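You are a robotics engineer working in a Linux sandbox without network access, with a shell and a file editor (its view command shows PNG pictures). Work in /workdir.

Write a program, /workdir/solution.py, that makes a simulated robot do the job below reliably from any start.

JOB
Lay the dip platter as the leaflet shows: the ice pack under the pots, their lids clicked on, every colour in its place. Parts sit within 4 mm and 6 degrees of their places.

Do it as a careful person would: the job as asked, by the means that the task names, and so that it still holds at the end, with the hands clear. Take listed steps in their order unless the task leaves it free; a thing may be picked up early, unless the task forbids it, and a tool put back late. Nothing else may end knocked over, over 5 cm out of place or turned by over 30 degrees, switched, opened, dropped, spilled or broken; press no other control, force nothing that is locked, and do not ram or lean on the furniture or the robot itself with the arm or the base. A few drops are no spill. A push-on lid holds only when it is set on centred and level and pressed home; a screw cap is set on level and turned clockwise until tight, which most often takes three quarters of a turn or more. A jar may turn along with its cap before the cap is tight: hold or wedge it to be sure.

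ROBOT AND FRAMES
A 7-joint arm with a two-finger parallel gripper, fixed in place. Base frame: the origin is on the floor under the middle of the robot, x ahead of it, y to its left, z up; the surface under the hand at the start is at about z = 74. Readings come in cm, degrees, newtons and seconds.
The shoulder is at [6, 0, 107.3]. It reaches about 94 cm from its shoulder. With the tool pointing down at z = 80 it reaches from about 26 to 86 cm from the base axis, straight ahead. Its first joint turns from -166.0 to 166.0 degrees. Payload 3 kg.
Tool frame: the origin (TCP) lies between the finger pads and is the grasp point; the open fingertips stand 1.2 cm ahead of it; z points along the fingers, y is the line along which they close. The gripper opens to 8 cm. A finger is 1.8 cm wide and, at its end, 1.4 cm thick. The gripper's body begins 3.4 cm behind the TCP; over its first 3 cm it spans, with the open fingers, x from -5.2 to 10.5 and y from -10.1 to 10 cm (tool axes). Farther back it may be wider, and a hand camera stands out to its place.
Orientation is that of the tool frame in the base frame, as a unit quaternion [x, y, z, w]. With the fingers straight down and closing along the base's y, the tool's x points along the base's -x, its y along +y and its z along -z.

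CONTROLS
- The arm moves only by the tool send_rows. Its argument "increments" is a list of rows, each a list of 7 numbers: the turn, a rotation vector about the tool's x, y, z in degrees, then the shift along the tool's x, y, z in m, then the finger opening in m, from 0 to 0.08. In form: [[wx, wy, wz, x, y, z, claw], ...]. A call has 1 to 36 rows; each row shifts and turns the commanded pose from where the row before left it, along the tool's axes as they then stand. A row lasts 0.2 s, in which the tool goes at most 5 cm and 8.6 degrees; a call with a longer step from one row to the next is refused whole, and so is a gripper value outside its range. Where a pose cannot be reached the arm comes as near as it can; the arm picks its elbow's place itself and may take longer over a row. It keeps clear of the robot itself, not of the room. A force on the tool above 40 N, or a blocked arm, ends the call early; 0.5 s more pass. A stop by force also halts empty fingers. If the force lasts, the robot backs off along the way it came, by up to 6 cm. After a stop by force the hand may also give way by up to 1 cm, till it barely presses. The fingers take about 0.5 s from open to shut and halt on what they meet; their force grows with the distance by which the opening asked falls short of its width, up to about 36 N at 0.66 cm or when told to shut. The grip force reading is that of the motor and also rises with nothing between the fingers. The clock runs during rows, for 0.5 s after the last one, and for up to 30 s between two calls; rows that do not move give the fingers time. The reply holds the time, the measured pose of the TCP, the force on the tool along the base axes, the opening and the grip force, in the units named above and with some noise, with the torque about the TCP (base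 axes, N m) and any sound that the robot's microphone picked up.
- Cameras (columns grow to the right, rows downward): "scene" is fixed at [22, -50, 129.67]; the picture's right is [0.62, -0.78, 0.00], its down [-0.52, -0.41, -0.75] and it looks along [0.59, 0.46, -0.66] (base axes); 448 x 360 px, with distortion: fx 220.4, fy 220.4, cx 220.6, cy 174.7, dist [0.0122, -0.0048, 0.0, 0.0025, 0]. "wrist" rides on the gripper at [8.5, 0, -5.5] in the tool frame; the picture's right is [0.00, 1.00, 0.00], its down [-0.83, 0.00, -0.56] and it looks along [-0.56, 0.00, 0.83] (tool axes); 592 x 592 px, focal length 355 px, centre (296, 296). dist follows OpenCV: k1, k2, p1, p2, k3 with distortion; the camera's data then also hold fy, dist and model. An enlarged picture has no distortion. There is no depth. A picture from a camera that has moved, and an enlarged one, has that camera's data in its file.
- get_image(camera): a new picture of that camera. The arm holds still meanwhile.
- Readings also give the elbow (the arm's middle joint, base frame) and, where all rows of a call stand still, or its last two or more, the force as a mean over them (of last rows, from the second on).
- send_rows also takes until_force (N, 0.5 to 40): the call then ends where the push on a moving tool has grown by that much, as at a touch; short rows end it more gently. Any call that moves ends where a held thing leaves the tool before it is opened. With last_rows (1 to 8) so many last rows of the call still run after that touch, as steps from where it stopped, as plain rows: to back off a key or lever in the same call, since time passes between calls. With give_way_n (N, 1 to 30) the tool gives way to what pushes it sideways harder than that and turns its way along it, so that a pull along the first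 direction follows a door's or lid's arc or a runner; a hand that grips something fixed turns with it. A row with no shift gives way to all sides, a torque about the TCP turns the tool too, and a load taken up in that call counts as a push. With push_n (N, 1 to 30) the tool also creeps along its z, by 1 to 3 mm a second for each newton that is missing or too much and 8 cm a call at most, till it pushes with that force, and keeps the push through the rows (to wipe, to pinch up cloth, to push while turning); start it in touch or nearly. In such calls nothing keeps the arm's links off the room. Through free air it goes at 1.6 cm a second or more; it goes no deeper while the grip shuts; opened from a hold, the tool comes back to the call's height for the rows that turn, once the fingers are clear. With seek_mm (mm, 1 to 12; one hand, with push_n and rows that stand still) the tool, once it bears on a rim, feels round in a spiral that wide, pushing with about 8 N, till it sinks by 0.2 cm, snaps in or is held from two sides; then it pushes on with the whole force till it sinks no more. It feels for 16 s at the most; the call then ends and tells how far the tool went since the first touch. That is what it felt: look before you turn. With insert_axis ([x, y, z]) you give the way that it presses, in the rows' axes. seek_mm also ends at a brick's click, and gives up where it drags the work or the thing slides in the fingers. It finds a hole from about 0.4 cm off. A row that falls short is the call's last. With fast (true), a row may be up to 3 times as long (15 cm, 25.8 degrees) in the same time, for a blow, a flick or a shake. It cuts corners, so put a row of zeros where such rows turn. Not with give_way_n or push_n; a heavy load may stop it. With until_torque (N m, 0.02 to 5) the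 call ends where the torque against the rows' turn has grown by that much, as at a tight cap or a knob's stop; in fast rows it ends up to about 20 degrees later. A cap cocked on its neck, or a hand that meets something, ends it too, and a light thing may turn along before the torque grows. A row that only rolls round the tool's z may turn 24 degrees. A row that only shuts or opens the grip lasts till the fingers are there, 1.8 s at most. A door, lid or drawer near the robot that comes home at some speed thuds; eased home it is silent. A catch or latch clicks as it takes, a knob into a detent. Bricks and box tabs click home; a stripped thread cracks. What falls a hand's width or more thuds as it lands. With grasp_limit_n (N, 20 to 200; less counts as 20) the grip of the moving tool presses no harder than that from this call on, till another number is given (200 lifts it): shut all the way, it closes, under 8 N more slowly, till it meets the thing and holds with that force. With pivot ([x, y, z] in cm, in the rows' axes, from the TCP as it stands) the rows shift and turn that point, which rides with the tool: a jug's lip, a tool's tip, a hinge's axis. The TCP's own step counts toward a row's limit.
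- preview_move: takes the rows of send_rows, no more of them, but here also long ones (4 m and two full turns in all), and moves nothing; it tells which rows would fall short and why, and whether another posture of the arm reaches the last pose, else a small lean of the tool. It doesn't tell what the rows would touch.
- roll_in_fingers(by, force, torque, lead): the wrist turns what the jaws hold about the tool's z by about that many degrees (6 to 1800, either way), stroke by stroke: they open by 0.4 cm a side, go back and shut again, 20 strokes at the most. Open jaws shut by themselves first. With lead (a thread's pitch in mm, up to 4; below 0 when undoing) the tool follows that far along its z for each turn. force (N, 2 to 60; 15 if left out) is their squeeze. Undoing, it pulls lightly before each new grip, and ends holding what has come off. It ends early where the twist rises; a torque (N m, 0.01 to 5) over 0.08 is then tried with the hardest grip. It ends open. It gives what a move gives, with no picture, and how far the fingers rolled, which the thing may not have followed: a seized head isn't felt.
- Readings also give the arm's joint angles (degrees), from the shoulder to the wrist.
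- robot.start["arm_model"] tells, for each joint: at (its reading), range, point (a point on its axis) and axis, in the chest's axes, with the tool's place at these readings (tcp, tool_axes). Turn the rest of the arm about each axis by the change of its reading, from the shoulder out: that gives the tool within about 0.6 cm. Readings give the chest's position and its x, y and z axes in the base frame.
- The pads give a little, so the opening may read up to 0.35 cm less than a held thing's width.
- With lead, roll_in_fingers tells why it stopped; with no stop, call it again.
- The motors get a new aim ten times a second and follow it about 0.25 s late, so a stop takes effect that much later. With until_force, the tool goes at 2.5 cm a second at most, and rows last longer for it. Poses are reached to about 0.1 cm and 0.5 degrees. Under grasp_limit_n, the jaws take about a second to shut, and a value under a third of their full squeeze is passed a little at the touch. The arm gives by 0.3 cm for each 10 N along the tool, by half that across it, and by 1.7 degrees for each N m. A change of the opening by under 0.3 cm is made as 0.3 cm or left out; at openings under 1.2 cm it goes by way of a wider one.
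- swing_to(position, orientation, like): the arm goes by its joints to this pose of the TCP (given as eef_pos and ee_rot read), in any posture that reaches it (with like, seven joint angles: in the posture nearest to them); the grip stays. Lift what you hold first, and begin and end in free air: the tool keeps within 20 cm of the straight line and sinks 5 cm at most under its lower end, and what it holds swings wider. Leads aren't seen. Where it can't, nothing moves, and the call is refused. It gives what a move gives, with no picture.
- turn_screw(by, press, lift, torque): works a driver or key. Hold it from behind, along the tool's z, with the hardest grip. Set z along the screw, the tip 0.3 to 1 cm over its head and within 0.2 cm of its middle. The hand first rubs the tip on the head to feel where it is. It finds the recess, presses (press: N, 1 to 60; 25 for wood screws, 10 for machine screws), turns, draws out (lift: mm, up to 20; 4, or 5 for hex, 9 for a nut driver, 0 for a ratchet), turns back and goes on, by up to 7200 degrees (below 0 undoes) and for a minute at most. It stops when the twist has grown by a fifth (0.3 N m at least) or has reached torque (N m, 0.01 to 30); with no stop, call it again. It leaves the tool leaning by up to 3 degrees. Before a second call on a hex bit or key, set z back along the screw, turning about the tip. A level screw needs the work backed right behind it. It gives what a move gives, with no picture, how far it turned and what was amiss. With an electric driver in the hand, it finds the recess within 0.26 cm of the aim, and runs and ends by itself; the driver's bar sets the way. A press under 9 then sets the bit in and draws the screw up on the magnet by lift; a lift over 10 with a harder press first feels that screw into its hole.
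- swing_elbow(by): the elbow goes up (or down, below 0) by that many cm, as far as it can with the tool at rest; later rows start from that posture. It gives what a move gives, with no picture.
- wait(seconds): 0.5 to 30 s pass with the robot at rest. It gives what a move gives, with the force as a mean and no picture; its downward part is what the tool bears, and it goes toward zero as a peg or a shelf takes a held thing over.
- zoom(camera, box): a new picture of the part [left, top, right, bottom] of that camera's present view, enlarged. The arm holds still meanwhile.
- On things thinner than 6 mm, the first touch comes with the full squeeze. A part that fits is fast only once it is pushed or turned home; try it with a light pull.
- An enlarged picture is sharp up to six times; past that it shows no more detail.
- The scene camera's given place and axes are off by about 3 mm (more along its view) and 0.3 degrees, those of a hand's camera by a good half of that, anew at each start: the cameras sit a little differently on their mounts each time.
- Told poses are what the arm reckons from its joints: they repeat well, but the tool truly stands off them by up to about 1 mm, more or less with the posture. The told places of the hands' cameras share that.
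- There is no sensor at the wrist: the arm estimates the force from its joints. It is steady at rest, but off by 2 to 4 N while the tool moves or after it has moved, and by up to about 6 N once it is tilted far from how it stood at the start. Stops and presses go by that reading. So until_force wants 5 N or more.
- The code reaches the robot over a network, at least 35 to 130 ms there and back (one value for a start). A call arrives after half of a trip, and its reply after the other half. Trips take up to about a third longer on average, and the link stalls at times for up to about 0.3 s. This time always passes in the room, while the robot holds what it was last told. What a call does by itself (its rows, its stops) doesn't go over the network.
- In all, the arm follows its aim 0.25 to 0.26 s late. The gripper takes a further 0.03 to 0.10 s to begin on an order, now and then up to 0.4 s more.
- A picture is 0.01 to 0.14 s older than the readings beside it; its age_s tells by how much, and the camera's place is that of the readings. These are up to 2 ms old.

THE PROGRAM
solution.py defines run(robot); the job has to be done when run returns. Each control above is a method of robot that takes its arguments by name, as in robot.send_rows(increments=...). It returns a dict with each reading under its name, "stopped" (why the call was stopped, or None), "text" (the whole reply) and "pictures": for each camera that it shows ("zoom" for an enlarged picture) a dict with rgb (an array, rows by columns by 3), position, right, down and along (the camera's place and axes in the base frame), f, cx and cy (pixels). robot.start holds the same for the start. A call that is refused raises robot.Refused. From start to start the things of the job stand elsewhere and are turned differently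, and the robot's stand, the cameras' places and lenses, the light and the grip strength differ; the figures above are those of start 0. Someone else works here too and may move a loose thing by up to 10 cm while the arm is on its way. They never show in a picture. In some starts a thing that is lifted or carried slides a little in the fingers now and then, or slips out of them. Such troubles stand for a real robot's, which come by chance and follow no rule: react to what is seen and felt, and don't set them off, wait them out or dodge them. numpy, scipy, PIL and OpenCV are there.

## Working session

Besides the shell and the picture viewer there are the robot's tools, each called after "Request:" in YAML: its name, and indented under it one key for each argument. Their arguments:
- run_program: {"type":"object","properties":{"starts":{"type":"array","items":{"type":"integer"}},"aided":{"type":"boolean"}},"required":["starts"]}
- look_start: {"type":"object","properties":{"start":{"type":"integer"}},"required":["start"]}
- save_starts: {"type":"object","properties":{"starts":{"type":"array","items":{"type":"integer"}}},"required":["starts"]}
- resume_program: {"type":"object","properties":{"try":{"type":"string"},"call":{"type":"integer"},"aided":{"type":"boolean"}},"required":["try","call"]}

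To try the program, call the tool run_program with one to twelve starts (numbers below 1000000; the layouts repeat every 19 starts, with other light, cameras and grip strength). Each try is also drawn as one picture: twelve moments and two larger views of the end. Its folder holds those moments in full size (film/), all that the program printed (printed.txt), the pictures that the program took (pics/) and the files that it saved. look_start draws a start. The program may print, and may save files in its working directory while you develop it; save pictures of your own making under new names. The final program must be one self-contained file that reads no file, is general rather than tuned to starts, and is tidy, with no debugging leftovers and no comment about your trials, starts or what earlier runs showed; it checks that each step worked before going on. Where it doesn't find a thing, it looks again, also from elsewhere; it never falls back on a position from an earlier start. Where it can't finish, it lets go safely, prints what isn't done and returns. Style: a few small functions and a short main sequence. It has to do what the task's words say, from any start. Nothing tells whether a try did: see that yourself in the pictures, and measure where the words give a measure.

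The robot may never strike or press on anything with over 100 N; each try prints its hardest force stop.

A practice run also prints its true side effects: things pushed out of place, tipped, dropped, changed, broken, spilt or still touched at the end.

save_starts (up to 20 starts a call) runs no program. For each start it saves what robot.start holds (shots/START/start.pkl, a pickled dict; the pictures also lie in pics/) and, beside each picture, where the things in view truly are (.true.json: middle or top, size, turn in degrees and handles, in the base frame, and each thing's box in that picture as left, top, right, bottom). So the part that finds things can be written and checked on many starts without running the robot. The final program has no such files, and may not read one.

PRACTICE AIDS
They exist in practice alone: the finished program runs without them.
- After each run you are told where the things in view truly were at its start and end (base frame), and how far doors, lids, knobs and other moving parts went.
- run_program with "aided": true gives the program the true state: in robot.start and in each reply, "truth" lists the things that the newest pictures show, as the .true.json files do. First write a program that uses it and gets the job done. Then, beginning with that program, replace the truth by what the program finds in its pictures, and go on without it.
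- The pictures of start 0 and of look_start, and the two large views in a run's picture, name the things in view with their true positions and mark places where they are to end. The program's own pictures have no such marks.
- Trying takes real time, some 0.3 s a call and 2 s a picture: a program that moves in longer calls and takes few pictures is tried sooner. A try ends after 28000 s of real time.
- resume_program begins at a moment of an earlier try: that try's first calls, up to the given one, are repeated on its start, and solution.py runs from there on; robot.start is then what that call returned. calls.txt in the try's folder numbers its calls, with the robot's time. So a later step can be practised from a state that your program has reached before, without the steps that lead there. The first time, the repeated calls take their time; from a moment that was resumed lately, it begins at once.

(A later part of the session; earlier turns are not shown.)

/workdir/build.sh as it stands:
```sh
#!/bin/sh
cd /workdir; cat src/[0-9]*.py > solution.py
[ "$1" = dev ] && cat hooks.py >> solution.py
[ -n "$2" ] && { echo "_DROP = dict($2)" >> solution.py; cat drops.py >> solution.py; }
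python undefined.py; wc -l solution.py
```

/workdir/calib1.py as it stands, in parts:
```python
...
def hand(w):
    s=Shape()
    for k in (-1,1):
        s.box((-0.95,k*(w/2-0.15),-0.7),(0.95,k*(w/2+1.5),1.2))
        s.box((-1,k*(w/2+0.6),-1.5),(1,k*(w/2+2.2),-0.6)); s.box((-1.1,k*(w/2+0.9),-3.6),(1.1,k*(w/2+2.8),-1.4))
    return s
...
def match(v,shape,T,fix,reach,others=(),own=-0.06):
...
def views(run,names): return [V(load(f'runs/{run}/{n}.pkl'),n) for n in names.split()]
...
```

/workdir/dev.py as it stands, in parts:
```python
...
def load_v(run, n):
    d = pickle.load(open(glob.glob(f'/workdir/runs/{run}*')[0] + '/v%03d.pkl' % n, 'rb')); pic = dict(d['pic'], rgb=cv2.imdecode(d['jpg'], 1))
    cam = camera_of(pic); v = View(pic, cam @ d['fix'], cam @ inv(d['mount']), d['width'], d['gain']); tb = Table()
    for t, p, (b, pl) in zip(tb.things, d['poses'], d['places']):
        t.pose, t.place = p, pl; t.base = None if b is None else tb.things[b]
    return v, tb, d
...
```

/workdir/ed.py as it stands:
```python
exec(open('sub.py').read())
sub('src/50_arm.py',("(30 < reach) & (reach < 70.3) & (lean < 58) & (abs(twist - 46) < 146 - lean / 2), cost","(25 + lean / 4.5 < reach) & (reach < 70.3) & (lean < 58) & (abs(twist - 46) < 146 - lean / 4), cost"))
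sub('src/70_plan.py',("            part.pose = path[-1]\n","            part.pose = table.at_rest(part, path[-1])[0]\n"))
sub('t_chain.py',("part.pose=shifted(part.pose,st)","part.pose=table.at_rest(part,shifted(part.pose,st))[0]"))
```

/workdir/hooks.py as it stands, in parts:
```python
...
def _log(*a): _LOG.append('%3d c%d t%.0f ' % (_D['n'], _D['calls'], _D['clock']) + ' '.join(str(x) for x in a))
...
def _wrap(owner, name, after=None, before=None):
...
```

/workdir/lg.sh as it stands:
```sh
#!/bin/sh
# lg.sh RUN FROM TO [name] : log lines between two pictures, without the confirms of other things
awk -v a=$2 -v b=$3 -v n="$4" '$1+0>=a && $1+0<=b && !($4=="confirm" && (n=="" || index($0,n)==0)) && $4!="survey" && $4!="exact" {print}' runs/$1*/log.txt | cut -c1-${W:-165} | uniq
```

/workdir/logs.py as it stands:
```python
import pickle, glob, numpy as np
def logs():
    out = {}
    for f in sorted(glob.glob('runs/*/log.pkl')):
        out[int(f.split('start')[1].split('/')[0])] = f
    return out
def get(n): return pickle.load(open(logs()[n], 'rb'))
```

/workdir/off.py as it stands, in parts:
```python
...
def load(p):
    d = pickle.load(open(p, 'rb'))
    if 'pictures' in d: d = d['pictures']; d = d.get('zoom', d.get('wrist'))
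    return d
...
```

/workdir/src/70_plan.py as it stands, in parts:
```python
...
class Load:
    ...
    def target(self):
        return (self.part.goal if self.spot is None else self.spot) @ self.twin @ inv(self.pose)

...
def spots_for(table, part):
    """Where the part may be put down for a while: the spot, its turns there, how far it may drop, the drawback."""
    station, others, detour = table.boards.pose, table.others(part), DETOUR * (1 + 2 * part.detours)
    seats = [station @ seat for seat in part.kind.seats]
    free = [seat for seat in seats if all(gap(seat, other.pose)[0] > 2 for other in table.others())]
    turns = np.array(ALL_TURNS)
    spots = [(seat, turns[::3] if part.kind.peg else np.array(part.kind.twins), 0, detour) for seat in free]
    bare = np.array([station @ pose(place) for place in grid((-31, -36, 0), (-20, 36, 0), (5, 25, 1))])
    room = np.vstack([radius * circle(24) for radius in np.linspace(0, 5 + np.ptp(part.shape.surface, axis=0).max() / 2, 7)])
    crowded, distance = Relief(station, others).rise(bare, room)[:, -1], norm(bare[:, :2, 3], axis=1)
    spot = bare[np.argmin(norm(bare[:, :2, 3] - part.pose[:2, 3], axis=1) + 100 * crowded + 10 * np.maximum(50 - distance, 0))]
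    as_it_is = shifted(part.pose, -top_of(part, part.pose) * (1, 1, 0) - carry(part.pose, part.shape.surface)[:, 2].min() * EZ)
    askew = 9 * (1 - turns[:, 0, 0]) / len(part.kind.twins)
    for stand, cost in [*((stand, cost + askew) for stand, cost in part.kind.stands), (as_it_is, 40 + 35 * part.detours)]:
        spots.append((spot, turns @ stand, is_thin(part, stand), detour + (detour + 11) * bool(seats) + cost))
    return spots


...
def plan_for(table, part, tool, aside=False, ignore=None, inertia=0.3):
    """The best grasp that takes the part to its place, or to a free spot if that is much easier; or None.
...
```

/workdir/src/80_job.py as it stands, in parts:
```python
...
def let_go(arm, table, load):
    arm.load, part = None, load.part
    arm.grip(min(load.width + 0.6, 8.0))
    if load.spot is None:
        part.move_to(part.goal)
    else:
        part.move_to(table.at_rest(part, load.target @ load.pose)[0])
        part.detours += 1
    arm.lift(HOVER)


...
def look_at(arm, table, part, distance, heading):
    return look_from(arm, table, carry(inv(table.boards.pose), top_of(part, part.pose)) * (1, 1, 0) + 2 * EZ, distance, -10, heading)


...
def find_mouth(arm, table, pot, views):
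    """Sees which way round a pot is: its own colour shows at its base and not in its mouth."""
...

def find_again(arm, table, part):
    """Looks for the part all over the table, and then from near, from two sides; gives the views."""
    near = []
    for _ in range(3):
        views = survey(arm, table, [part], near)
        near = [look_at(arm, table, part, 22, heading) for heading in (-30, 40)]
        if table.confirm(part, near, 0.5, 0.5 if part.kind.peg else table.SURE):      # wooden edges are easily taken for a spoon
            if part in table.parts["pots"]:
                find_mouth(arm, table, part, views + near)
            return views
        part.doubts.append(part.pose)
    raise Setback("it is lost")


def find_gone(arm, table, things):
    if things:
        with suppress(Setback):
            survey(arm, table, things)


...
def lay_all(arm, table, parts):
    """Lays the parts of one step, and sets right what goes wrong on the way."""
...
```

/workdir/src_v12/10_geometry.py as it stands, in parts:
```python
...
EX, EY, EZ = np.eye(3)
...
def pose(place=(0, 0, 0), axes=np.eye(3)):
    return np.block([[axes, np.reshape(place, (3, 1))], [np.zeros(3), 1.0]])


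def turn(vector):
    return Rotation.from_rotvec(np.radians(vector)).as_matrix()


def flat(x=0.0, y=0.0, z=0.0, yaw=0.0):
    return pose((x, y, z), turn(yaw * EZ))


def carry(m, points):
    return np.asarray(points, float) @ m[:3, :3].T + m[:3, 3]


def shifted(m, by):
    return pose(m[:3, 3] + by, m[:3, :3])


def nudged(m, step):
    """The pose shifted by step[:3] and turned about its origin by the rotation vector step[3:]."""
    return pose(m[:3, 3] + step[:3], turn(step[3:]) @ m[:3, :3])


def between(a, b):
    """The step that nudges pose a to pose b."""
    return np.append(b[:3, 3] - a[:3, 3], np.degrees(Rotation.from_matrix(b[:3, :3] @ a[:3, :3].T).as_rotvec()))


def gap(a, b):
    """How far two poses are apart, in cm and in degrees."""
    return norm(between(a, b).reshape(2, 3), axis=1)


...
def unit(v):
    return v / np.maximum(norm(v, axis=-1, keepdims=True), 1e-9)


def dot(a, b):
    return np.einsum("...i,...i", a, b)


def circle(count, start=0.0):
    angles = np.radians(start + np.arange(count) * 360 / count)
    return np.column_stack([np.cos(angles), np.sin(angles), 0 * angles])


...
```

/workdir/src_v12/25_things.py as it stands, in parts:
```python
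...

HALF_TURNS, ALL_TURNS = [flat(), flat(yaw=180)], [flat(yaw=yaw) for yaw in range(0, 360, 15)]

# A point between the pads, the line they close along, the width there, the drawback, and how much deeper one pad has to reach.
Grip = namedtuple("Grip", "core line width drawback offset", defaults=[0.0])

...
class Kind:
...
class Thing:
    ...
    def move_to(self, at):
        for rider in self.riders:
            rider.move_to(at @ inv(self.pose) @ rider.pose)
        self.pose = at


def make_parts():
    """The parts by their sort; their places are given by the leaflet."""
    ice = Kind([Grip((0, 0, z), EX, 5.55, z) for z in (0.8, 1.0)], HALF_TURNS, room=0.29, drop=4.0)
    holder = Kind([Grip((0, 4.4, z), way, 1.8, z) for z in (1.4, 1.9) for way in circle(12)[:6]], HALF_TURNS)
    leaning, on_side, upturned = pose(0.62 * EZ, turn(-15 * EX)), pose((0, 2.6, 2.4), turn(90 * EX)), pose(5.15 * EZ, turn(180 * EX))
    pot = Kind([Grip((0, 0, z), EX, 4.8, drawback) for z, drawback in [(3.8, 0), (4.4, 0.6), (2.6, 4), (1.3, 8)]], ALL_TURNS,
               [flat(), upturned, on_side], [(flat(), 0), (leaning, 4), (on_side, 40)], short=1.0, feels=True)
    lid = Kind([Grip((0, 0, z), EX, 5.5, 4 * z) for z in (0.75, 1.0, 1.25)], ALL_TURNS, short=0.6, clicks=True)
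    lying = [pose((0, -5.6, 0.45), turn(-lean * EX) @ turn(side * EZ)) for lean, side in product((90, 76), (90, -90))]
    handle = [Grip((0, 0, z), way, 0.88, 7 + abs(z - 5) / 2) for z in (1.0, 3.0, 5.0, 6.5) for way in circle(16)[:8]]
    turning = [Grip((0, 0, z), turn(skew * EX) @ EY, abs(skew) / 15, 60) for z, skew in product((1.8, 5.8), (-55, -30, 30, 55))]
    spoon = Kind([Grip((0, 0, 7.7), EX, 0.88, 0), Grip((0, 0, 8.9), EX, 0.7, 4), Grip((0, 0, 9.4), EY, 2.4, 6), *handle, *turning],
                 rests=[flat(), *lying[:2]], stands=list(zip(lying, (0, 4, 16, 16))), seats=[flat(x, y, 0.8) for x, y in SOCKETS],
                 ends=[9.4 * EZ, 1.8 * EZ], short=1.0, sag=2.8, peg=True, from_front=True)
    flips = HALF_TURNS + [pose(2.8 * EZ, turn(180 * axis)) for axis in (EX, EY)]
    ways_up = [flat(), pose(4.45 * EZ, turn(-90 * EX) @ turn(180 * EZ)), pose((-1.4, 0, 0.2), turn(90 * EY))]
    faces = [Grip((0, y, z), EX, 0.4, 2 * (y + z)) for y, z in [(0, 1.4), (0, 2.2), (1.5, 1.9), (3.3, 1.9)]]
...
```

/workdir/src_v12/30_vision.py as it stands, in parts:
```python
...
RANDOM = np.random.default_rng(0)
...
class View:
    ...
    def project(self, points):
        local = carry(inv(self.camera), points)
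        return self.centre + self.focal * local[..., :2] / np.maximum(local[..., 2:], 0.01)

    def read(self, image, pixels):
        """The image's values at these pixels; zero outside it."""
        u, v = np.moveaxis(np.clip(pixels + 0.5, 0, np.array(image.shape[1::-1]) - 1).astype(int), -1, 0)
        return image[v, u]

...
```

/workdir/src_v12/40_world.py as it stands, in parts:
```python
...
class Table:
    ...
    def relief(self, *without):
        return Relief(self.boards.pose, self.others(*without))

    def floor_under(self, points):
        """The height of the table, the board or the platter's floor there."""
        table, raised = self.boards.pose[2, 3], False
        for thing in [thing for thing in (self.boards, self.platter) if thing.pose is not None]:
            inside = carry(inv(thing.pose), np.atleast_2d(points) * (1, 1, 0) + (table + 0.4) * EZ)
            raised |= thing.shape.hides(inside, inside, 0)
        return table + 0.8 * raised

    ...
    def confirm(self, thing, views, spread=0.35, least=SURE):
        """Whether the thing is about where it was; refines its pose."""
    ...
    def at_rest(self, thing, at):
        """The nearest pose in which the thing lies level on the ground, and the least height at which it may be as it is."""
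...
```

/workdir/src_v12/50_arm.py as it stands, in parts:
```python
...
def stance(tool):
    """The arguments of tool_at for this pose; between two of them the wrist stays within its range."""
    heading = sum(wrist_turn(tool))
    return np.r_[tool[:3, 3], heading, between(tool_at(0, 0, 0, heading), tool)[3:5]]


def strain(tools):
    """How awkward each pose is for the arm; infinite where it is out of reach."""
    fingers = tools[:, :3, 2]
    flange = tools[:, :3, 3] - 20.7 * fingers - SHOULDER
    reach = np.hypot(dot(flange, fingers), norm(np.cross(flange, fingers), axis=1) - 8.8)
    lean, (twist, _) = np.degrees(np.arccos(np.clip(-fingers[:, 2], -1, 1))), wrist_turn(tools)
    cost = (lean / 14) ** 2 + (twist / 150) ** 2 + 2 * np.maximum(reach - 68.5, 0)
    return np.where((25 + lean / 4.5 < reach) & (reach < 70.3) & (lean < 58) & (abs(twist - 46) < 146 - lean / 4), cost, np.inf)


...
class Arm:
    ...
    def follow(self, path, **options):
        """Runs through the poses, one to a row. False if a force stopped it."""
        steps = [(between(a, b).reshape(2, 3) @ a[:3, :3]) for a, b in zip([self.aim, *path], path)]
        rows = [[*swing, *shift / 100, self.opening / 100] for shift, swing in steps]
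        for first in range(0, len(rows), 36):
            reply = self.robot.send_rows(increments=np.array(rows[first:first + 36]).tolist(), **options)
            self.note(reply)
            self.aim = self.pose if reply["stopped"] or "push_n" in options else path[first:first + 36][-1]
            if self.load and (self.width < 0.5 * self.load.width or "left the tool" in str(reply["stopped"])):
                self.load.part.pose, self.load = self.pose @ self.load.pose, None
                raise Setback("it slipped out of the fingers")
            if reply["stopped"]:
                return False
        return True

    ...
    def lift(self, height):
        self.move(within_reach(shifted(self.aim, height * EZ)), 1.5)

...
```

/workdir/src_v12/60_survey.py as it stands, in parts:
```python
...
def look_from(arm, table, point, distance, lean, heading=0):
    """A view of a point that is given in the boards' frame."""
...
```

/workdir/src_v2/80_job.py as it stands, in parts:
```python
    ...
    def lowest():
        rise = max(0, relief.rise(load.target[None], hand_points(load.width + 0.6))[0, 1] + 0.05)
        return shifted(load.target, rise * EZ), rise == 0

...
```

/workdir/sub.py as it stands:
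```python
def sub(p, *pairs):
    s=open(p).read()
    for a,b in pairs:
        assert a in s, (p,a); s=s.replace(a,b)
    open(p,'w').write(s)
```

View /workdir/view/m.png

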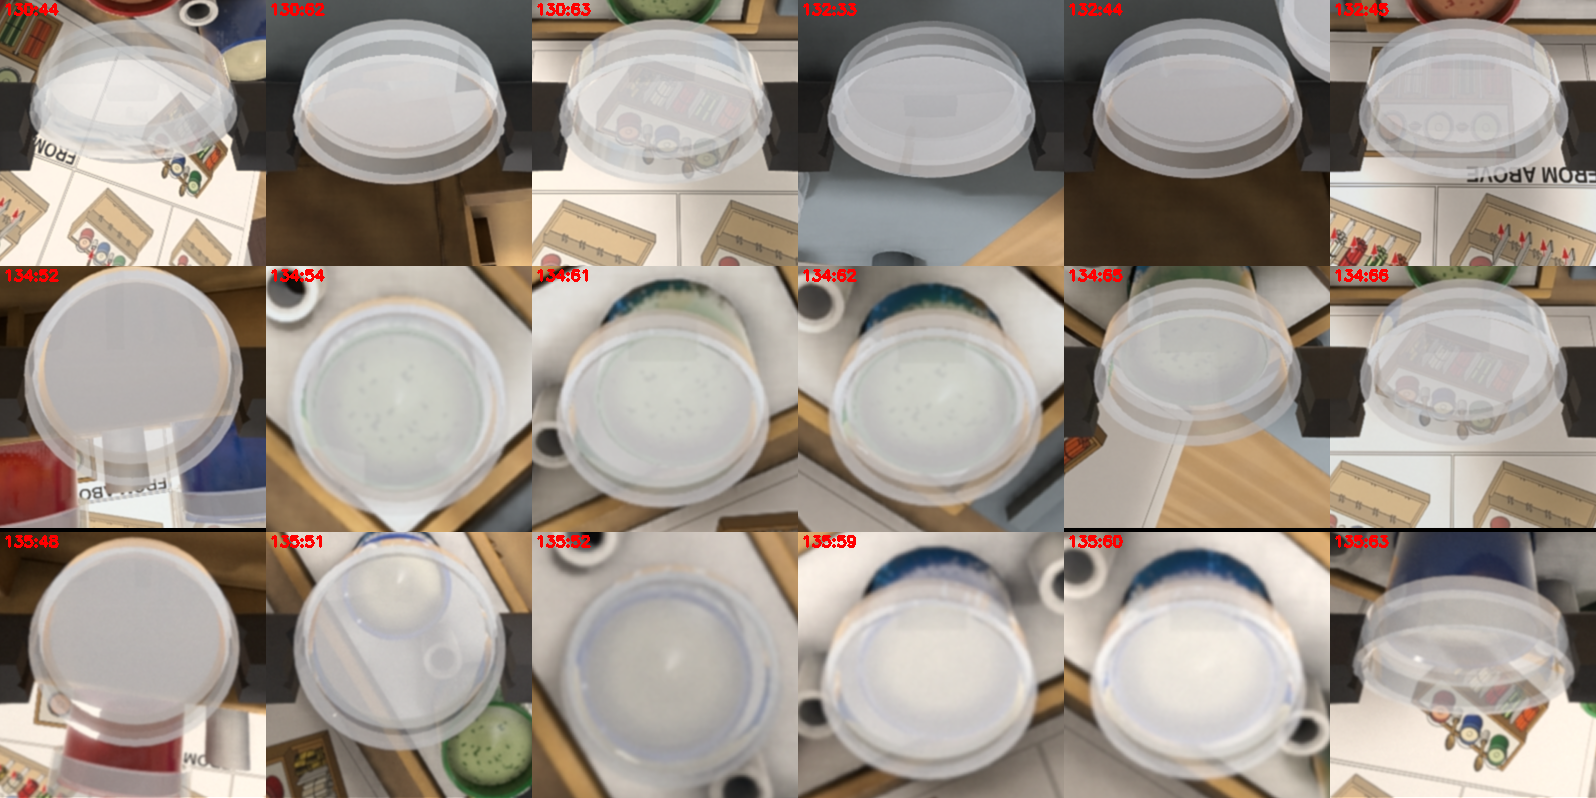

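```bash
cd /workdir && cat > t_lid2.py <<'E'
from dev import *
import re
def groove(view, at):
    """depth of the darker band inside the far rim"""
    middle = at @ pose(0.675*EZ); eye = carry(inv(middle), view.camera[:3,3])
    ways = circle(36, np.degrees(np.arctan2(-eye[1], -eye[0])) - 40)[:9]
    pixels = view.project(carry(middle, ways[:,None]*np.linspace(1.2,3.0,37)[:,None] + 0.675*np.sign(eye[2])*EZ))
    light = view.read(view.rgb, pixels).min(2)
    around = np.minimum(np.maximum.accumulate(light,1), np.maximum.accumulate(light[:,::-1],1)[:,::-1])
    return np.median((1-light/np.maximum(around,1)).max(1)), np.degrees(np.arccos(abs(unit(eye)[2]))), norm(eye), view.read(view.free,pixels).mean()
def scan(run, lo, hi, tag):
    L=open(glob.glob(f'runs/{run}*')[0]+'/log.txt').read().split('\n'); out=[]; seen=set()
    for l in L:
        m=re.match(r' *(\d+) \S+ \S+ confirm lid True \[.*?\] \[(.*?)\]',l)
        if not m or not lo<=int(m[1])<=hi or int(m[1]) in seen: continue
        n=int(m[1]); seen.add(n); p=np.array(m[2].split(),float)
        try: _,tb,_=load_v(run,n+1)
        except Exception: continue
        lid=min(tb.parts['lids'],key=lambda l:norm(carry(tb.boards.pose,p)-l.pose[:3,3]))
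        if norm(carry(tb.boards.pose,p)-lid.pose[:3,3])>0.3: continue
        v=load_v(run,n)[0]; g=groove(v,lid.pose)
        if g[3]>0.95 and g[2]<26: out.append('%d:%.2f@%.0f/%.0f z%.0f'%(n,g[0],g[1],g[2],p[2]))
    print(tag,run,' '.join(out))
if __name__=='__main__':
    for r,lo,hi in ('050_start130',59,170),('050_start132',41,177),('050_start134',49,182),('050_start135',45,141): scan(r,lo,hi,'UP-TURNED')
    for r in '050_start131','050_start133','044_start302','044_start312','044_start315','044_start331','043_start340','045_start119','045_start120','045_start121': scan(r,20,70,'upright')
E
python t_lid2.py; W=170 ./lg.sh 050_start130 215 999 divider | grep -v confirm | head -30; echo; n=$(grep -m1 "fell short" runs/050_start133/log.txt | awk '{print $1}'); W=150 ./lg.sh 050_start133 $((n-4)) $((n+110)) divider | grep -E "plan|!!|joints|UNT|STROKE|search div|CHECK" | head -60; python - <<'E'
import pickle
print([ (j['range']) for j in pickle.load(open('/workdir/shots/0/start.pkl','rb'))['arm_model']['joints']])
E
```

```text
UP-TURNED 050_start130 59:0.10@23/22 z1 61:0.37@33/16 z1 75:0.07@23/23 z0 77:0.25@33/16 z0 91:0.07@22/23 z0 93:0.31@33/16 z0 107:0.06@22/23 z0 109:0.35@32/16 z0 123:0.08@23/23 z0 125:0.35@32/16 z0 139:0.08@23/23 z0 141:0.28@33/16 z0 155:0.06@22/23 z0 157:0.28@33/16 z0
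UP-TURNED 050_start132 41:0.14@23/22 z1 43:0.41@34/15 z1 57:0.11@23/23 z0 59:0.31@33/16 z0 73:0.11@23/23 z0 75:0.33@33/16 z0 89:0.10@23/23 z0 91:0.36@33/16 z0 105:0.11@23/23 z0 107:0.41@33/16 z0 121:0.12@23/23 z0 123:0.31@33/16 z0 137:0.11@23/23 z0 139:0.34@36/15 z0 153:0.11@23/23 z0 155:0.40@33/16 z0 169:0.10@23/23 z0 171:0.32@33/16 z0
UP-TURNED 050_start134 49:0.11@31/20 z3 51:0.04@6/14 z3 54:0.06@18/17 z7 62:0.28@37/15 z8 64:0.27@35/15 z8 78:0.10@22/23 z0 80:0.27@33/15 z0 94:0.09@23/23 z0 96:0.28@33/15 z0 110:0.08@22/23 z0 112:0.33@32/15 z0 126:0.08@23/22 z0 128:0.37@32/15 z0 142:0.09@23/23 z0 144:0.28@33/15 z0 158:0.08@23/23 z0 160:0.30@33/15 z0 174:0.07@22/23 z0 176:0.35@33/15 z0
UP-TURNED 050_start135 45:0.10@41/20 z3 47:0.06@7/13 z3 52:0.06@15/18 z7 60:0.16@17/16 z8 62:0.19@25/15 z8 66:0.09@28/16 z7 74:0.19@35/16 z8 76:0.19@36/15 z8 90:0.05@21/23 z0 92:0.25@39/15 z0 104:0.17@21/16 z8 106:0.09@29/16 z7 109:0.04@33/15 z7 117:0.18@35/16 z8 119:0.19@35/15 z8 133:0.05@21/23 z0 135:0.26@33/16 z0
upright 050_start131 43:0.01@33/16 z1 52:0.01@24/22 z1 54:0.01@33/16 z1 57:0.02@34/16 z7 58:0.02@37/15 z1 67:0.02@32/17 z7 68:0.01@33/16 z1
upright 050_start133 34:0.01@38/24 z1 44:0.01@33/15 z1 47:0.02@33/16 z7 48:0.02@37/15 z1 51:0.03@37/15 z7 52:0.01@33/15 z1 55:0.02@33/15 z7
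upright 044_start302 32:0.01@33/16 z1 35:0.01@32/16 z7 36:0.01@37/15 z1 44:0.00@23/22 z1 46:0.01@33/16 z1 49:0.03@33/16 z7 50:0.01@32/16 z1 53:0.02@33/16 z7
upright 044_start312 48:0.02@32/16 z1 51:0.26@33/16 z7 52:0.02@33/16 z1 55:0.02@33/16 z7 56:0.02@37/15 z1 59:0.02@37/15 z7
upright 044_start315 32:0.02@32/15 z1 35:0.04@32/15 z7 36:0.01@37/15 z1 39:0.02@37/15 z7 40:0.01@32/16 z1 43:0.04@32/15 z7
upright 044_start331 47:0.00@32/16 z1 50:0.01@33/16 z7 51:0.01@33/16 z1 54:0.04@26/16 z7 56:0.01@33/16 z7 59:0.04@32/15 z7 60:0.00@37/15 z1 63:0.01@37/15 z7
upright 043_start340 54:0.01@32/16 z1 57:0.06@32/16 z7 58:0.01@37/15 z1 61:0.02@36/15 z7 62:0.01@32/16 z1 65:0.03@33/16 z7
upright 045_start119 35:0.01@32/16 z1 38:0.34@33/16 z7 39:0.01@33/16 z1 42:0.03@33/16 z7 43:0.02@33/16 z1 46:0.03@32/16 z7
upright 045_start120 32:0.01@32/16 z1 35:0.02@33/16 z7 36:0.01@37/15 z1 39:0.02@38/15 z7 40:0.01@33/16 z1 43:0.04@32/16 z7
upright 045_start121 32:0.01@33/15 z1 35:0.02@33/16 z7 36:0.01@32/15 z1 39:0.02@33/15 z7 40:0.01@37/15 z1 43:0.02@37/15 z7 53:0.06@55/24 z7
215 c1394 t2327 plan divider PARK pick [207.  12. -18.] put [28. -9. 22.] open 3.3
215 c1400 t2341     send_rows stopped in row 9: the force on the tool changed by None F [2.1, -0.4, -1.1] w 3.3 [-8.07 17.79  2.51]
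215 c1400 t2341   lower (np.float64(3.2), 0.4) left 0.42 F [ 2.1 -0.4 -1.1]
216 c1407 t2350   !! travel the arm fell short
216 c1407 t2350   !! put_down the arm fell short
216 c1407 t2350 recover
216 c1407 t2350 put_aside
216 c1407 t2350 UNTANGLE True [38.1, 46.8, -12.3, 83.4, -161.8, -32.8, 7.6]
216 c1408 t2352   untangled [38.9, 43.8, -13.1, 85.5, -161.6, -32.7, 7.9]
216 c1410 t2354   !! travel the arm fell short
216 c1410 t2354   !! put_down the arm fell short
216 c1410 t2354   !! put_aside the arm fell short
216 c1410 t2354 put_aside
216 c1410 t2354 UNTANGLE True [38.4, 43.0, -12.2, 86.8, -163.1, -32.7, 14.3]
216 c1411 t2356   untangled [39.2, 41.1, -12.9, 88.0, -163.1, -33.0, 14.8]
216 c1413 t2359   !! travel the arm fell short
216 c1413 t2359   !! put_down the arm fell short
216 c1413 t2359   !! put_aside the arm fell short
216 c1413 t2359 put_aside
216 c1413 t2359 UNTANGLE True [40.0, 40.3, -14.3, 90.1, -161.1, -32.7, 18.5]
216 c1414 t2361   untangled [40.3, 38.9, -14.6, 91.0, -161.1, -32.7, 18.4]
216 c1416 t2363   !! travel the arm fell short
216 c1416 t2363   !! put_down the arm fell short
216 c1416 t2363   !! put_aside the arm fell short
216 c1416 t2363   !! recover the divider could not be put down
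216 c1416 t2363 FAILED the divider could not be put down
216 c1416 t2363 put_aside
216 c1416 t2363 UNTANGLE True [40.1, 38.6, -13.7, 91.9, -163.2, -33.0, 26.5]
216 c1417 t2365   untangled [40.3, 37.3, -14.0, 92.7, -163.2, -32.9, 26.4]
216 c1419 t2368   !! travel the arm fell short

113 c658 t1249   joints [-41.4, 49.9, 59.7, 113.8, -37.0, 68.8, 34.6]
114 c660 t1250 plan divider PARK pick [185.   4. -45.] put [-30. -22. -39.] open 4.8
114 c662 t1258   joints [-61.7, 39.1, 82.0, 128.0, -48.3, 67.0, -0.7]
115 c667 t1268   joints [-56.7, 42.1, 64.8, 144.9, -144.1, 41.7, -58.9]
116 c669 t1269 plan divider PARK pick [185.   4. -45.] put [-30. -22. -39.] open 4.8
117 c680 t1295   !! travel the arm fell short
117 c680 t1295   !! put_down the arm fell short
117 c680 t1295 UNTANGLE True [-36.8, 98.3, 89.4, 148.7, -130.4, 128.1, 118.9]
117 c685 t1311   joints [-45.4, 81.4, 80.2, 116.3, -41.4, 84.7, -102.3]
118 c698 t1335   joints [-46.7, 15.8, 83.6, 120.3, -0.1, 77.5, 38.8]
119 c702 t1340   joints [-8.1, 43.1, 52.7, 85.0, -26.0, 77.9, 47.0]
120 c706 t1345   joints [-44.4, 30.2, 56.2, 106.8, -24.1, 69.9, 21.7]
121 c710 t1351   joints [-21.0, 52.8, 48.7, 68.0, -54.8, 86.6, -52.2]
122 c714 t1358   joints [-60.2, 33.9, 48.5, 91.4, -28.0, 79.1, -5.5]
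123 c718 t1362   joints [-78.1, 3.1, 54.0, 120.2, -12.7, 81.3, -19.3]
124 c720 t1363 search divider True [0.2, 0.26, 0.19, 0.15, 0.08, 0.92, 0.92, 0.92] [-25.6   21.04   4.45] ERR [-0.02 -0.04  0.01] yaw -89.9 tilt 90/90
124 c722 t1372   joints [-63.1, -24.4, 101.3, 140.2, 46.1, 49.5, 32.9]
125 c726 t1378   joints [-67.4, -17.7, 106.2, 140.2, 22.7, 47.3, -19.3]
126 c728 t1379 plan divider  pick [ 75. -51.  14.] put [  0.   0. -37.] open 2.4
126 c728 t1379 plan divider PARK pick [ 91. -45.  -1.] put [  0.   0. -45.] open 4.8
126 c730 t1395   joints [-43.2, -12.0, 81.0, 142.5, 12.3, 49.9, -22.3]
127 c734 t1400   joints [-87.2, -47.7, 129.4, 107.7, 6.6, 85.4, -40.1]
128 c736 t1401 plan divider  pick [ 74. -50.  14.] put [  0.   0. -37.] open 2.4
129 c745 t1420   joints [-160.0, -25.4, 160.3, 142.3, -13.2, -24.4, 18.7]
130 c754 t1434   joints [-149.5, -28.7, 146.3, 140.4, -28.9, -26.5, 35.6]
131 c763 t1446   joints [-149.0, -29.1, 145.3, 140.3, -30.6, -27.1, 37.0]
133 c773 t1461 UNTANGLE False [-152.1, -29.7, 149.7, 139.8, -25.7, -26.4, 32.1]
134 c779 t1478 CHECK divider off 0.07 0.1
134 c779 t1478 plan divider PARK pick [ 91. -45.  -1.] put [-15. -12. -43.] open 4.8
136 c787 t1491 plan divider NONE
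136 c787 t1491   !! hover_over no grasp is free
142 c814 t1534 search divider True [0.68, 0.4, 0.7, 0.69, 0.53, 0.7, 0.62, 0.22] [-4.51 23.95  1.  ] ERR [-0.15 -0.11 -0.5 ] yaw 0.6 tilt 90/109
144 c822 t1578 plan divider PARK pick [ 90. -45.   0.] put [-27. -20. -40.] open 4.8
146 c830 t1597 plan divider NONE
146 c830 t1597   !! hover_over no grasp is free
152 c857 t1640 search divider True [0.41, 0.17, 0.19, 0.7, 0.46, 0.7, 0.57, 0.27] [-4.63 23.93  1.16] ERR [-0.26 -0.08 -0.05] yaw 0.1 tilt 78/109
154 c865 t1683 plan divider PARK pick [ 90. -46.  -0.] put [-27. -20. -40.] open 4.8
156 c873 t1705 plan divider NONE
156 c873 t1705   !! hover_over no grasp is free
162 c900 t1748 search divider True [0.62, 0.25, 0.27, 0.65, 0.64, 0.68, 0.56, 0.23] [-4.46 23.96  1.  ] ERR [-0.13 -0.08 -0.51] yaw -0.1 tilt 90/109
166 c916 t1812 CHECK divider off 0.10 0.3
166 c916 t1812 plan divider PARK pick [ 89. -47.   1.] put [-27. -20. -40.] open 4.8
168 c924 t1825 plan divider NONE
168 c924 t1825   !! hover_over no grasp is free
174 c951 t1868 search divider True [0.52, 0.29, 0.37, 0.66, 0.66, 0.63, 0.72, 0.24] [-4.65 23.97  1.2 ] ERR [-0.27 -0.07  0.06] yaw -0.5 tilt 75/109
178 c967 t1933 CHECK divider off 0.08 0.4
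178 c967 t1933 plan divider PARK pick [90. -0.  3.] put [30.  2.  2.] open 3.8
180 c975 t1946 plan divider PARK pick [ 90. -44.  -0.] put [-27. -20. -40.] open 4.8
182 c983 t1959 plan divider NONE
182 c983 t1959   !! hover_over no grasp is free
188 c1010 t2002 search divider True [0.68, 0.62, 0.43, 0.27, 0.31, 0.63, 0.71, 0.27] [-4.69 23.96  1.27] ERR [-0.31 -0.07  0.14] yaw -0.9 tilt 75/109
190 c1018 t2046 plan divider PARK pick [ 90. -46.   0.] put [-27. -20. -40.] open 4.8
192 c1026 t2068 plan divider NONE
192 c1026 t2068   !! hover_over no grasp is free
198 c1053 t2112 search divider True [0.43, 0.34, 0.66, 0.58, 0.52, 0.71, 0.57, 0.26] [-4.55 23.88  1.04] ERR [-0.18 -0.15 -0.21] yaw 0.1 tilt 80/109
200 c1061 t2155 plan divider NONE
200 c1061 t2155 plan divider PARK pick [ 89. -45.   1.] put [-15. -12. -43.] open 4.8
200 c1061 t2155 plan divider PARK pick [ 89. -45.   1.] put [  0.   0. -45.] open 4.8
200 c1061 t2155 plan divider PARK pick [ 89. -45.   1.] put [-15. -12. -43.] open 4.8
200 c1061 t2155 plan divider PARK pick [ 89. -45.   1.] put [-30. -22. -39.] open 4.8Traceback (most recent call last):
  File "<stdin>", line 2, in <module>
KeyError: 'joints'
```

```bash
cd /workdir && grep -c "no grasp is free" runs/0[3-5]*/printed.txt | grep -v ":0"; grep -h "no grasp is free" runs/0[3-5]*/printed.txt | sort | uniq -c; python - <<'E'
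exec(open('sub.py').read())
sub('src/25_things.py',
("""    lid = Kind([Grip((0, 0, z), EX, 5.5, 4 * z) for z in (0.75, 1.0, 1.25)], ALL_TURNS, short=0.6, clicks=True)
""","""    toppling = [(pose(3.1 * EZ, turn(tilt * EX)), 2 * tilt - 100) for tilt in (53, 60, 66)]
    lid = Kind([Grip((0, 0, z), EX, 5.5, 4 * z) for z in (0.75, 1.0, 1.25)], ALL_TURNS,
               [flat(), LID_UPTURNED], [(flat(), 0), *toppling], short=0.6, clicks=True)
"""),
("""for yaw in range(0, 360, 15)]

""","""for yaw in range(0, 360, 15)]
LID_UPTURNED = pose(1.35 * EZ, turn(180 * EX))

"""))
sub('src/50_arm.py',
("""    return np.where((25 + lean / 4.5 < reach) & (reach < 70.3) & (lean < 58) &""",
"""    steepest = np.where(dot(fingers[:, :2], tools[:, :2, 3]) > 0, 64, 58)
    return np.where((25 + lean / 4.5 < reach) & (reach < 70.3) & (lean < steepest) &"""),
('''        """Runs through the poses, one to a row. False if a force stopped it."""
''','''        """Runs through the poses, one to a row unless that is too far. False if a force stopped it."""
        path = [nudged(a, share * between(a, b)) for a, b in zip([self.aim, *path], path)
                for share in np.linspace(0, 1, int(max(gap(a, b) / (4.9, 8.5))) + 2)[1:]]
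'''),
("""        with suppress(Setback):
            self.lift(max(height - self.pose[2, 3], 0))
""","""        for _ in range(12):
            with suppress(Setback):
                self.lift(max(height - self.pose[2, 3], 0))
                break
"""))
sub('src/70_plan.py',
("""    bare = np.array([station""","""    if part.kind.clicks and gap(perch := shifted(part.goal, 0.75 * EZ), part.pose)[0] > 2:
        spots.append((perch, turns @ LID_UPTURNED, 0, detour + 30))     # up there the hand has room to turn a lid over
    bare = np.array([station"""))
sub('src/80_job.py',
('''def find_again(arm''','''def find_top(arm, table, lid, views):
    """Sees which way up a lid is: from its open side, a darker band shows inside its far rim."""
    def band(view):
        eye = carry(inv(lid.pose), view.camera[:3, 3])
        ways = circle(36, np.degrees(np.arctan2(-eye[1], -eye[0])) - 40)[:9, None]
        light = view.read(view.rgb, view.project(carry(lid.pose, ways * np.linspace(1.2, 2.8, 33)[:, None] + 1.35 * EZ))).min(2) + 1
        around = np.minimum(np.maximum.accumulate(light, 1), np.maximum.accumulate(light[:, ::-1], 1)[:, ::-1])
        return np.median(1 - (light / around).min(1)) * (unit(eye)[2] > 0.6)

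    if carry(inv(lid.pose), views[0].camera[:3, 3])[2] < 0:
        lid.pose = lid.pose @ LID_UPTURNED
    local = inv(table.boards.pose) @ lid.pose
    heading = min((0, 45, -45, 90, -90, 135), key=lambda heading: abs(local[:3, 2] @ turn(heading * EZ) @ unit(3 * EZ - 2 * EX) - 0.8) // 0.1)
    if max(map(band, [*views, look_from(arm, table, local[:3, 3], 17, 0, heading)])) > 0.09:
        lid.pose = lid.pose @ LID_UPTURNED


def find_again(arm'''),
("""                find_mouth(arm, table, part, views + near)
""","""                find_mouth(arm, table, part, views + near)
            elif part in table.parts["lids"]:
                find_top(arm, table, part, near)
"""))
E
sed -i 's/np.linspace(1.2,3.0,37)/np.linspace(1.2,2.8,33)/' t_lid2.py; python t_lid2.py | sed 's/@[0-9/]* / /g'; cat >> hooks.py <<'E'
_wrap(None, 'find_top', lambda r, a, t, p, v: (_log('TOP', 'UPTURNED' if p.pose[2, 2] < 0 else 'upright', p.pose[2, 2]), print('  top %.2f' % p.pose[2, 2])))
E
sed -n '/def at_rest/,/return level/p' src/40_world.py
```

```text
runs/030_start86/printed.txt:3
runs/032_start59/printed.txt:2
runs/032_start61/printed.txt:1
runs/032_start62/printed.txt:2
runs/033_start69/printed.txt:1
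runs/050_start133/printed.txt:6
     11 divider: no grasp is free
      4 spoon: no grasp is free
UP-TURNED 050_start130 59:0.10 z1 61:0.37 z1 75:0.07 z0 77:0.25 z0 91:0.07 z0 93:0.31 z0 107:0.06 z0 109:0.35 z0 123:0.08 z0 125:0.35 z0 139:0.08 z0 141:0.28 z0 155:0.06 z0 157:0.28 z0
UP-TURNED 050_start132 41:0.14 z1 43:0.41 z1 57:0.11 z0 59:0.31 z0 73:0.11 z0 75:0.33 z0 89:0.10 z0 91:0.36 z0 105:0.11 z0 107:0.41 z0 121:0.12 z0 123:0.31 z0 137:0.11 z0 139:0.34 z0 153:0.11 z0 155:0.40 z0 169:0.10 z0 171:0.32 z0
UP-TURNED 050_start134 49:0.11 z3 51:0.04 z3 54:0.05 z7 62:0.23 z8 64:0.27 z8 78:0.10 z0 80:0.27 z0 94:0.09 z0 96:0.28 z0 110:0.08 z0 112:0.33 z0 126:0.08 z0 128:0.37 z0 142:0.09 z0 144:0.28 z0 158:0.08 z0 160:0.30 z0 174:0.07 z0 176:0.35 z0
UP-TURNED 050_start135 45:0.10 z3 47:0.04 z3 52:0.05 z7 60:0.16 z8 62:0.19 z8 66:0.01 z7 74:0.19 z8 76:0.19 z8 90:0.05 z0 92:0.25 z0 104:0.17 z8 106:0.02 z7 109:0.02 z7 117:0.18 z8 119:0.15 z8 133:0.05 z0 135:0.26 z0
upright 050_start131 43:0.01 z1 52:0.01 z1 54:0.01 z1 57:0.02 z7 58:0.01 z1 67:0.02 z7 68:0.01 z1
upright 050_start133 34:0.01 z1 44:0.01 z1 47:0.01 z7 48:0.01 z1 51:0.02 z7 52:0.01 z1 55:0.01 z7
upright 044_start302 32:0.01 z1 35:0.01 z7 36:0.01 z1 44:0.00 z1 46:0.01 z1 49:0.02 z7 50:0.01 z1 53:0.02 z7
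upright 044_start312 48:0.02 z1 51:0.02 z7 52:0.02 z1 55:0.02 z7 56:0.02 z1 59:0.02 z7
upright 044_start315 32:0.02 z1 35:0.04 z7 36:0.01 z1 39:0.02 z7 40:0.01 z1 43:0.04 z7
upright 044_start331 47:0.00 z1 50:0.01 z7 51:0.01 z1 54:0.04 z7 56:0.01 z7 59:0.04 z7 60:0.00 z1 63:0.01 z7
upright 043_start340 54:0.01 z1 57:0.02 z7 58:0.01 z1 61:0.01 z7 62:0.01 z1 65:0.03 z7
upright 045_start119 35:0.01 z1 38:0.02 z7 39:0.01 z1 42:0.02 z7 43:0.02 z1 46:0.03 z7
upright 045_start120 32:0.01 z1 35:0.02 z7 36:0.01 z1 39:0.02 z7 40:0.01 z1 43:0.04 z7
upright 045_start121 32:0.01 z1 35:0.02 z7 36:0.01 z1 39:0.02 z7 40:0.01 z1 43:0.02 z7 53:0.05 z7
    def at_rest(self, thing, at):
        """The nearest pose in which the thing lies level on the ground, and the least height at which it may be as it is."""
        rest = max((rest @ twin for rest, twin in product(thing.kind.rests, thing.kind.twins)), key=lambda rest: at[2, :3] @ rest[2, :3])
        middle, points = pose(carry(at, thing.shape.surface.mean(0))), carry(at, thing.shape.surface[::5])
        floors = self.floor_under(points) if thing.kind.grips else np.full(len(points), self.boards.pose[2, 3])
        level = nudged(middle, np.r_[0, 0, 0, np.degrees(np.cross(at[:3, :3] @ rest[2, :3], EZ))]) @ inv(middle) @ at
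        level[2, 3] = np.median(floors) + rest[2, 3]
        return level, at[2, 3] + (floors - points[:, 2]).max()
```

```bash
cd /workdir && python - <<'E'
exec(open('sub.py').read())
sub('src/80_job.py',
("""        part.move_to(table.at_rest(part, load.target @ load.pose)[0])
""","""        raised = load.spot[2, 3] - table.floor_under(load.spot[:3, 3])
        part.move_to(shifted(table.at_rest(part, load.target @ load.pose)[0], raised * EZ))
"""))
E
cat > t_lid3.py <<'E'
from dev import *
def show(tag,tb,lid,tool):
    l=plan_for(tb,lid,tool)
    if l is None: return print(tag,'NONE')
    end=l.target@l.pose
    print(tag,'cost %.0f'%l.cost,'pick',stance(l.grasp)[3:].round(),'put',stance(l.target).round(),'tilt %.0f'%np.degrees(np.arccos(np.clip(end[2,2],-1,1))),'raise %.1f'%(l.lowest(tb.relief(lid))-l.target)[2,3],'open',l.opening)
    return l
for run,n,p in ('050_start132',44,(4.4,-17)),('050_start130',62,(1,-17)),('050_start134',52,(-1,-4)),('050_start135',48,(-1,-9)),('044_start331',48,(-0.5,-28)):
    v,tb,d=load_v(run,n); lid=min(tb.parts['lids'],key=lambda l:norm((inv(tb.boards.pose)@l.pose)[:2,3]-p))
    lid.misses=[pose()]
    show(run+' upright',tb,lid,v.hand.pose)
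    lid.pose=lid.pose@LID_UPTURNED
    l=show(' upturned',tb,lid,v.hand.pose)
    lid.detours=1
    for k in range(3):
        lid.pose=nudged(shifted(lid.goal,0.75*EZ)@LID_UPTURNED,np.r_[0,0,0,RANDOM.normal(size=2)*3*(k>0),RANDOM.uniform(0,90)])
        show('  perched',tb,lid,v.hand.pose)
E
time python t_lid3.py
```

```text
050_start132 upright cost 3 pick [84. -0. -1.] put [73.  2. 82.  1. -0. -0.] tilt 0 raise 0.0 open 7.5
 upturned cost 47 pick [84. -0. -1.] put [73.  2. 83.  1. -0. -0.] tilt 180 raise 0.0 open 7.5
  perched cost 100 pick [  4.   4. -60.] put [ 48.  13.  78. 120. -52. -30.] tilt 60 raise 0.0 open 7.5
  perched cost 100 pick [-23. -22. -56.] put [ 48.  13.  78. 120. -52. -30.] tilt 60 raise 0.0 open 7.5
  perched cost 87 pick [-26. -27. -57.] put [ 48.  13.  78. 120. -52. -30.] tilt 53 raise 0.0 open 7.5
050_start130 upright cost 1 pick [77. -0. -0.] put [73. 24. 82.  0.  0.  0.] tilt 0 raise 0.0 open 7.5
 upturned cost 48 pick [77. -0. -0.] put [73. 24. 83.  0.  0.  0.] tilt 180 raise 0.0 open 7.5
  perched cost 100 pick [-60. -52. -30.] put [ 48.  24.  78. 120. -52. -30.] tilt 60 raise 0.0 open 7.5
  perched cost 101 pick [ 25.  19. -59.] put [ 48.  24.  78. 120. -52. -30.] tilt 60 raise 0.0 open 7.5
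  perched cost 102 pick [-57. -51. -35.] put [ 48.  24.  78. 120. -52. -30.] tilt 60 raise 0.0 open 7.5
050_start134 upright cost 11 pick [ -3.   6. -26.] put [ 73.  14.  83.  45. -16.  16.] tilt 0 raise 0.0 open 7.5
 upturned cost 69 pick [ 30. -24. -11.] put [ 73.  15.  83.  90. -45.  -0.] tilt 180 raise 0.0 open 7.5
  perched cost 100 pick [-57. -50. -32.] put [ 48.  14.  78. 120. -52. -30.] tilt 60 raise 0.0 open 7.5
  perched cost 88 pick [-63. -55. -31.] put [ 48.  14.  78. 120. -52. -30.] tilt 53 raise 0.0 open 7.5
  perched cost 98 pick [-45. -41. -41.] put [ 48.  14.  78. 120. -52. -30.] tilt 60 raise 0.0 open 7.5
050_start135 upright cost 9 pick [  4.  -5. -28.] put [ 73.  11.  82.  60. -26.  15.] tilt 0 raise 0.0 open 7.5
 upturned cost 55 pick [  4.  -5. -28.] put [ 73.  11.  83.  60. -26.  15.] tilt 180 raise 0.0 open 7.5
  perched cost 99 pick [-17. -17. -58.] put [ 48.  16.  78. 120. -52. -30.] tilt 60 raise 0.0 open 7.5
  perched cost 101 pick [ 29.  25. -54.] put [ 48.  16.  78. 120. -52. -30.] tilt 60 raise 0.0 open 7.5
  perched cost 98 pick [-33. -31. -50.] put [ 48.  16.  78. 120. -52. -30.] tilt 60 raise 0.0 open 7.5
044_start331 upright cost 2 pick [90.  0. -0.] put [58. 53. 82. 15.  0.  0.] tilt 0 raise 0.0 open 6.5
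 upturned cost 49 pick [90. -7. -0.] put [58. 53. 83. -0.  0.  8.] tilt 180 raise 0.0 open 7.5
  perched cost 99 pick [ 39.  38. -47.] put [ 40.  35.  78. 135. -42. -42.] tilt 60 raise 0.0 open 7.5
  perched cost 101 pick [137.  47.  41.] put [ 40.  35.  78. 135. -42. -42.] tilt 60 raise 0.0 open 7.5
  perched cost 98 pick [ 18.  22. -53.] put [ 40.  35.  78. 135. -42. -42.] tilt 60 raise 0.0 open 7.5
real	1m56.972s
user	1m51.547s
sys	0m1.240s
```

```bash
cd /workdir && cat > ex6.py <<'E'
def experiment(arm, table):
    arm.tangled = False
    lid = min(table.parts['lids'], key=lambda l: norm(_st(l.pose)[:2] - (4.4, -17))); lid.misses = [pose()]
    near = [look_at(arm, table, lid, 22, heading) for heading in (-30, 40)]
    table.confirm(lid, near, 0.5); find_top(arm, table, lid, near)
    _rec = recover; n = [0]
    def rec(*a):
        n[0] += 1
        if n[0] > 3: raise RuntimeError('enough')
        _rec(*a)
    globals()['recover'] = rec
    lay_all(arm, table, [lid]); print('laid', lid.laid)
E
python mk_resume.py 050_start132 40 ex6.py
```

```text
(no output)
```

Request:
resume_program:
  try: "050_start132"
  call: 213
  aided: true

```text
start 132: the program ran to its end; ended at 633 s after 154 calls; force stops 0; side effects: none; picture: runs/051_start132/film.png
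truly, at the start (base frame, cm): bamboo platter middle [68.1, 10.5, 76.4], turned -90.0 degrees; ice pack middle [66.7, 41.0, 75.7], turned -90.0 degrees; pot holder middle [75.5, 41.0, 77.2], turned -90.0 degrees; blue dip pot middle [75.9, -10.0, 77.4], turned -90.0 degrees; green dip pot middle [81.2, -18.7, 77.2], turned -83.0 degrees; red dip pot middle [79.4, -26.0, 77.4], turned -101.0 degrees; dip spoon middle [76.1, -31.5, 80.4], turned -90.0 degrees; dip spoon middle [68.6, -31.5, 80.4], turned -90.0 degrees; white divider middle [60.5, 47.5, 76.2], turned -90.0 degrees; white divider middle [60.5, 34.5, 76.2], turned -90.0 degrees; white divider middle [56.5, 47.5, 76.2], turned -90.0 degrees; white divider middle [56.5, 34.5, 76.2], turned -90.0 degrees; carrot bundle middle [58.7, -20.0, 76.5], turned -90.0 degrees; cucumber bundle middle [54.7, -32.5, 76.5], turned 155.0 degrees; red pepper bundle middle [58.7, -14.5, 76.5], turned -90.0 degrees; white radish bundle middle [58.7, -9.0, 76.5], turned -90.0 degrees
truly, at the end (base frame, cm): bamboo platter middle [68.1, 10.5, 76.4], turned -90.0 degrees; ice pack middle [73.1, 10.5, 75.7], turned -88.0 degrees; pot holder middle [73.1, 10.5, 79.4], turned -89.0 degrees; blue dip pot middle [73.0, 10.3, 79.2], turned -84.0 degrees; green dip pot middle [72.9, 19.4, 79.2], turned -133.0 degrees; red dip pot middle [73.1, 1.6, 79.2], turned 31.0 degrees; dip spoon middle [76.1, -31.5, 80.4], turned -90.0 degrees; dip spoon middle [68.6, -31.5, 80.4], turned -90.0 degrees; white divider middle [60.5, 47.5, 76.2], turned -90.0 degrees; white divider middle [60.5, 34.5, 76.2], turned -90.0 degrees; white divider middle [56.5, 47.5, 76.2], turned -90.0 degrees; white divider middle [56.5, 34.5, 76.2],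 turned -90.0 degrees; carrot bundle middle [58.7, -20.0, 76.5], turned -90.0 degrees; cucumber bundle middle [54.7, -32.5, 76.5], turned 155.0 degrees; red pepper bundle middle [58.7, -14.5, 76.6], turned -90.0 degrees; white radish bundle middle [58.7, -9.0, 76.6], turned -90.0 degrees
  top -1.00
lid: it is not where it was put
  top 1.00
laid True
pics 27 calls 154 real 656
```

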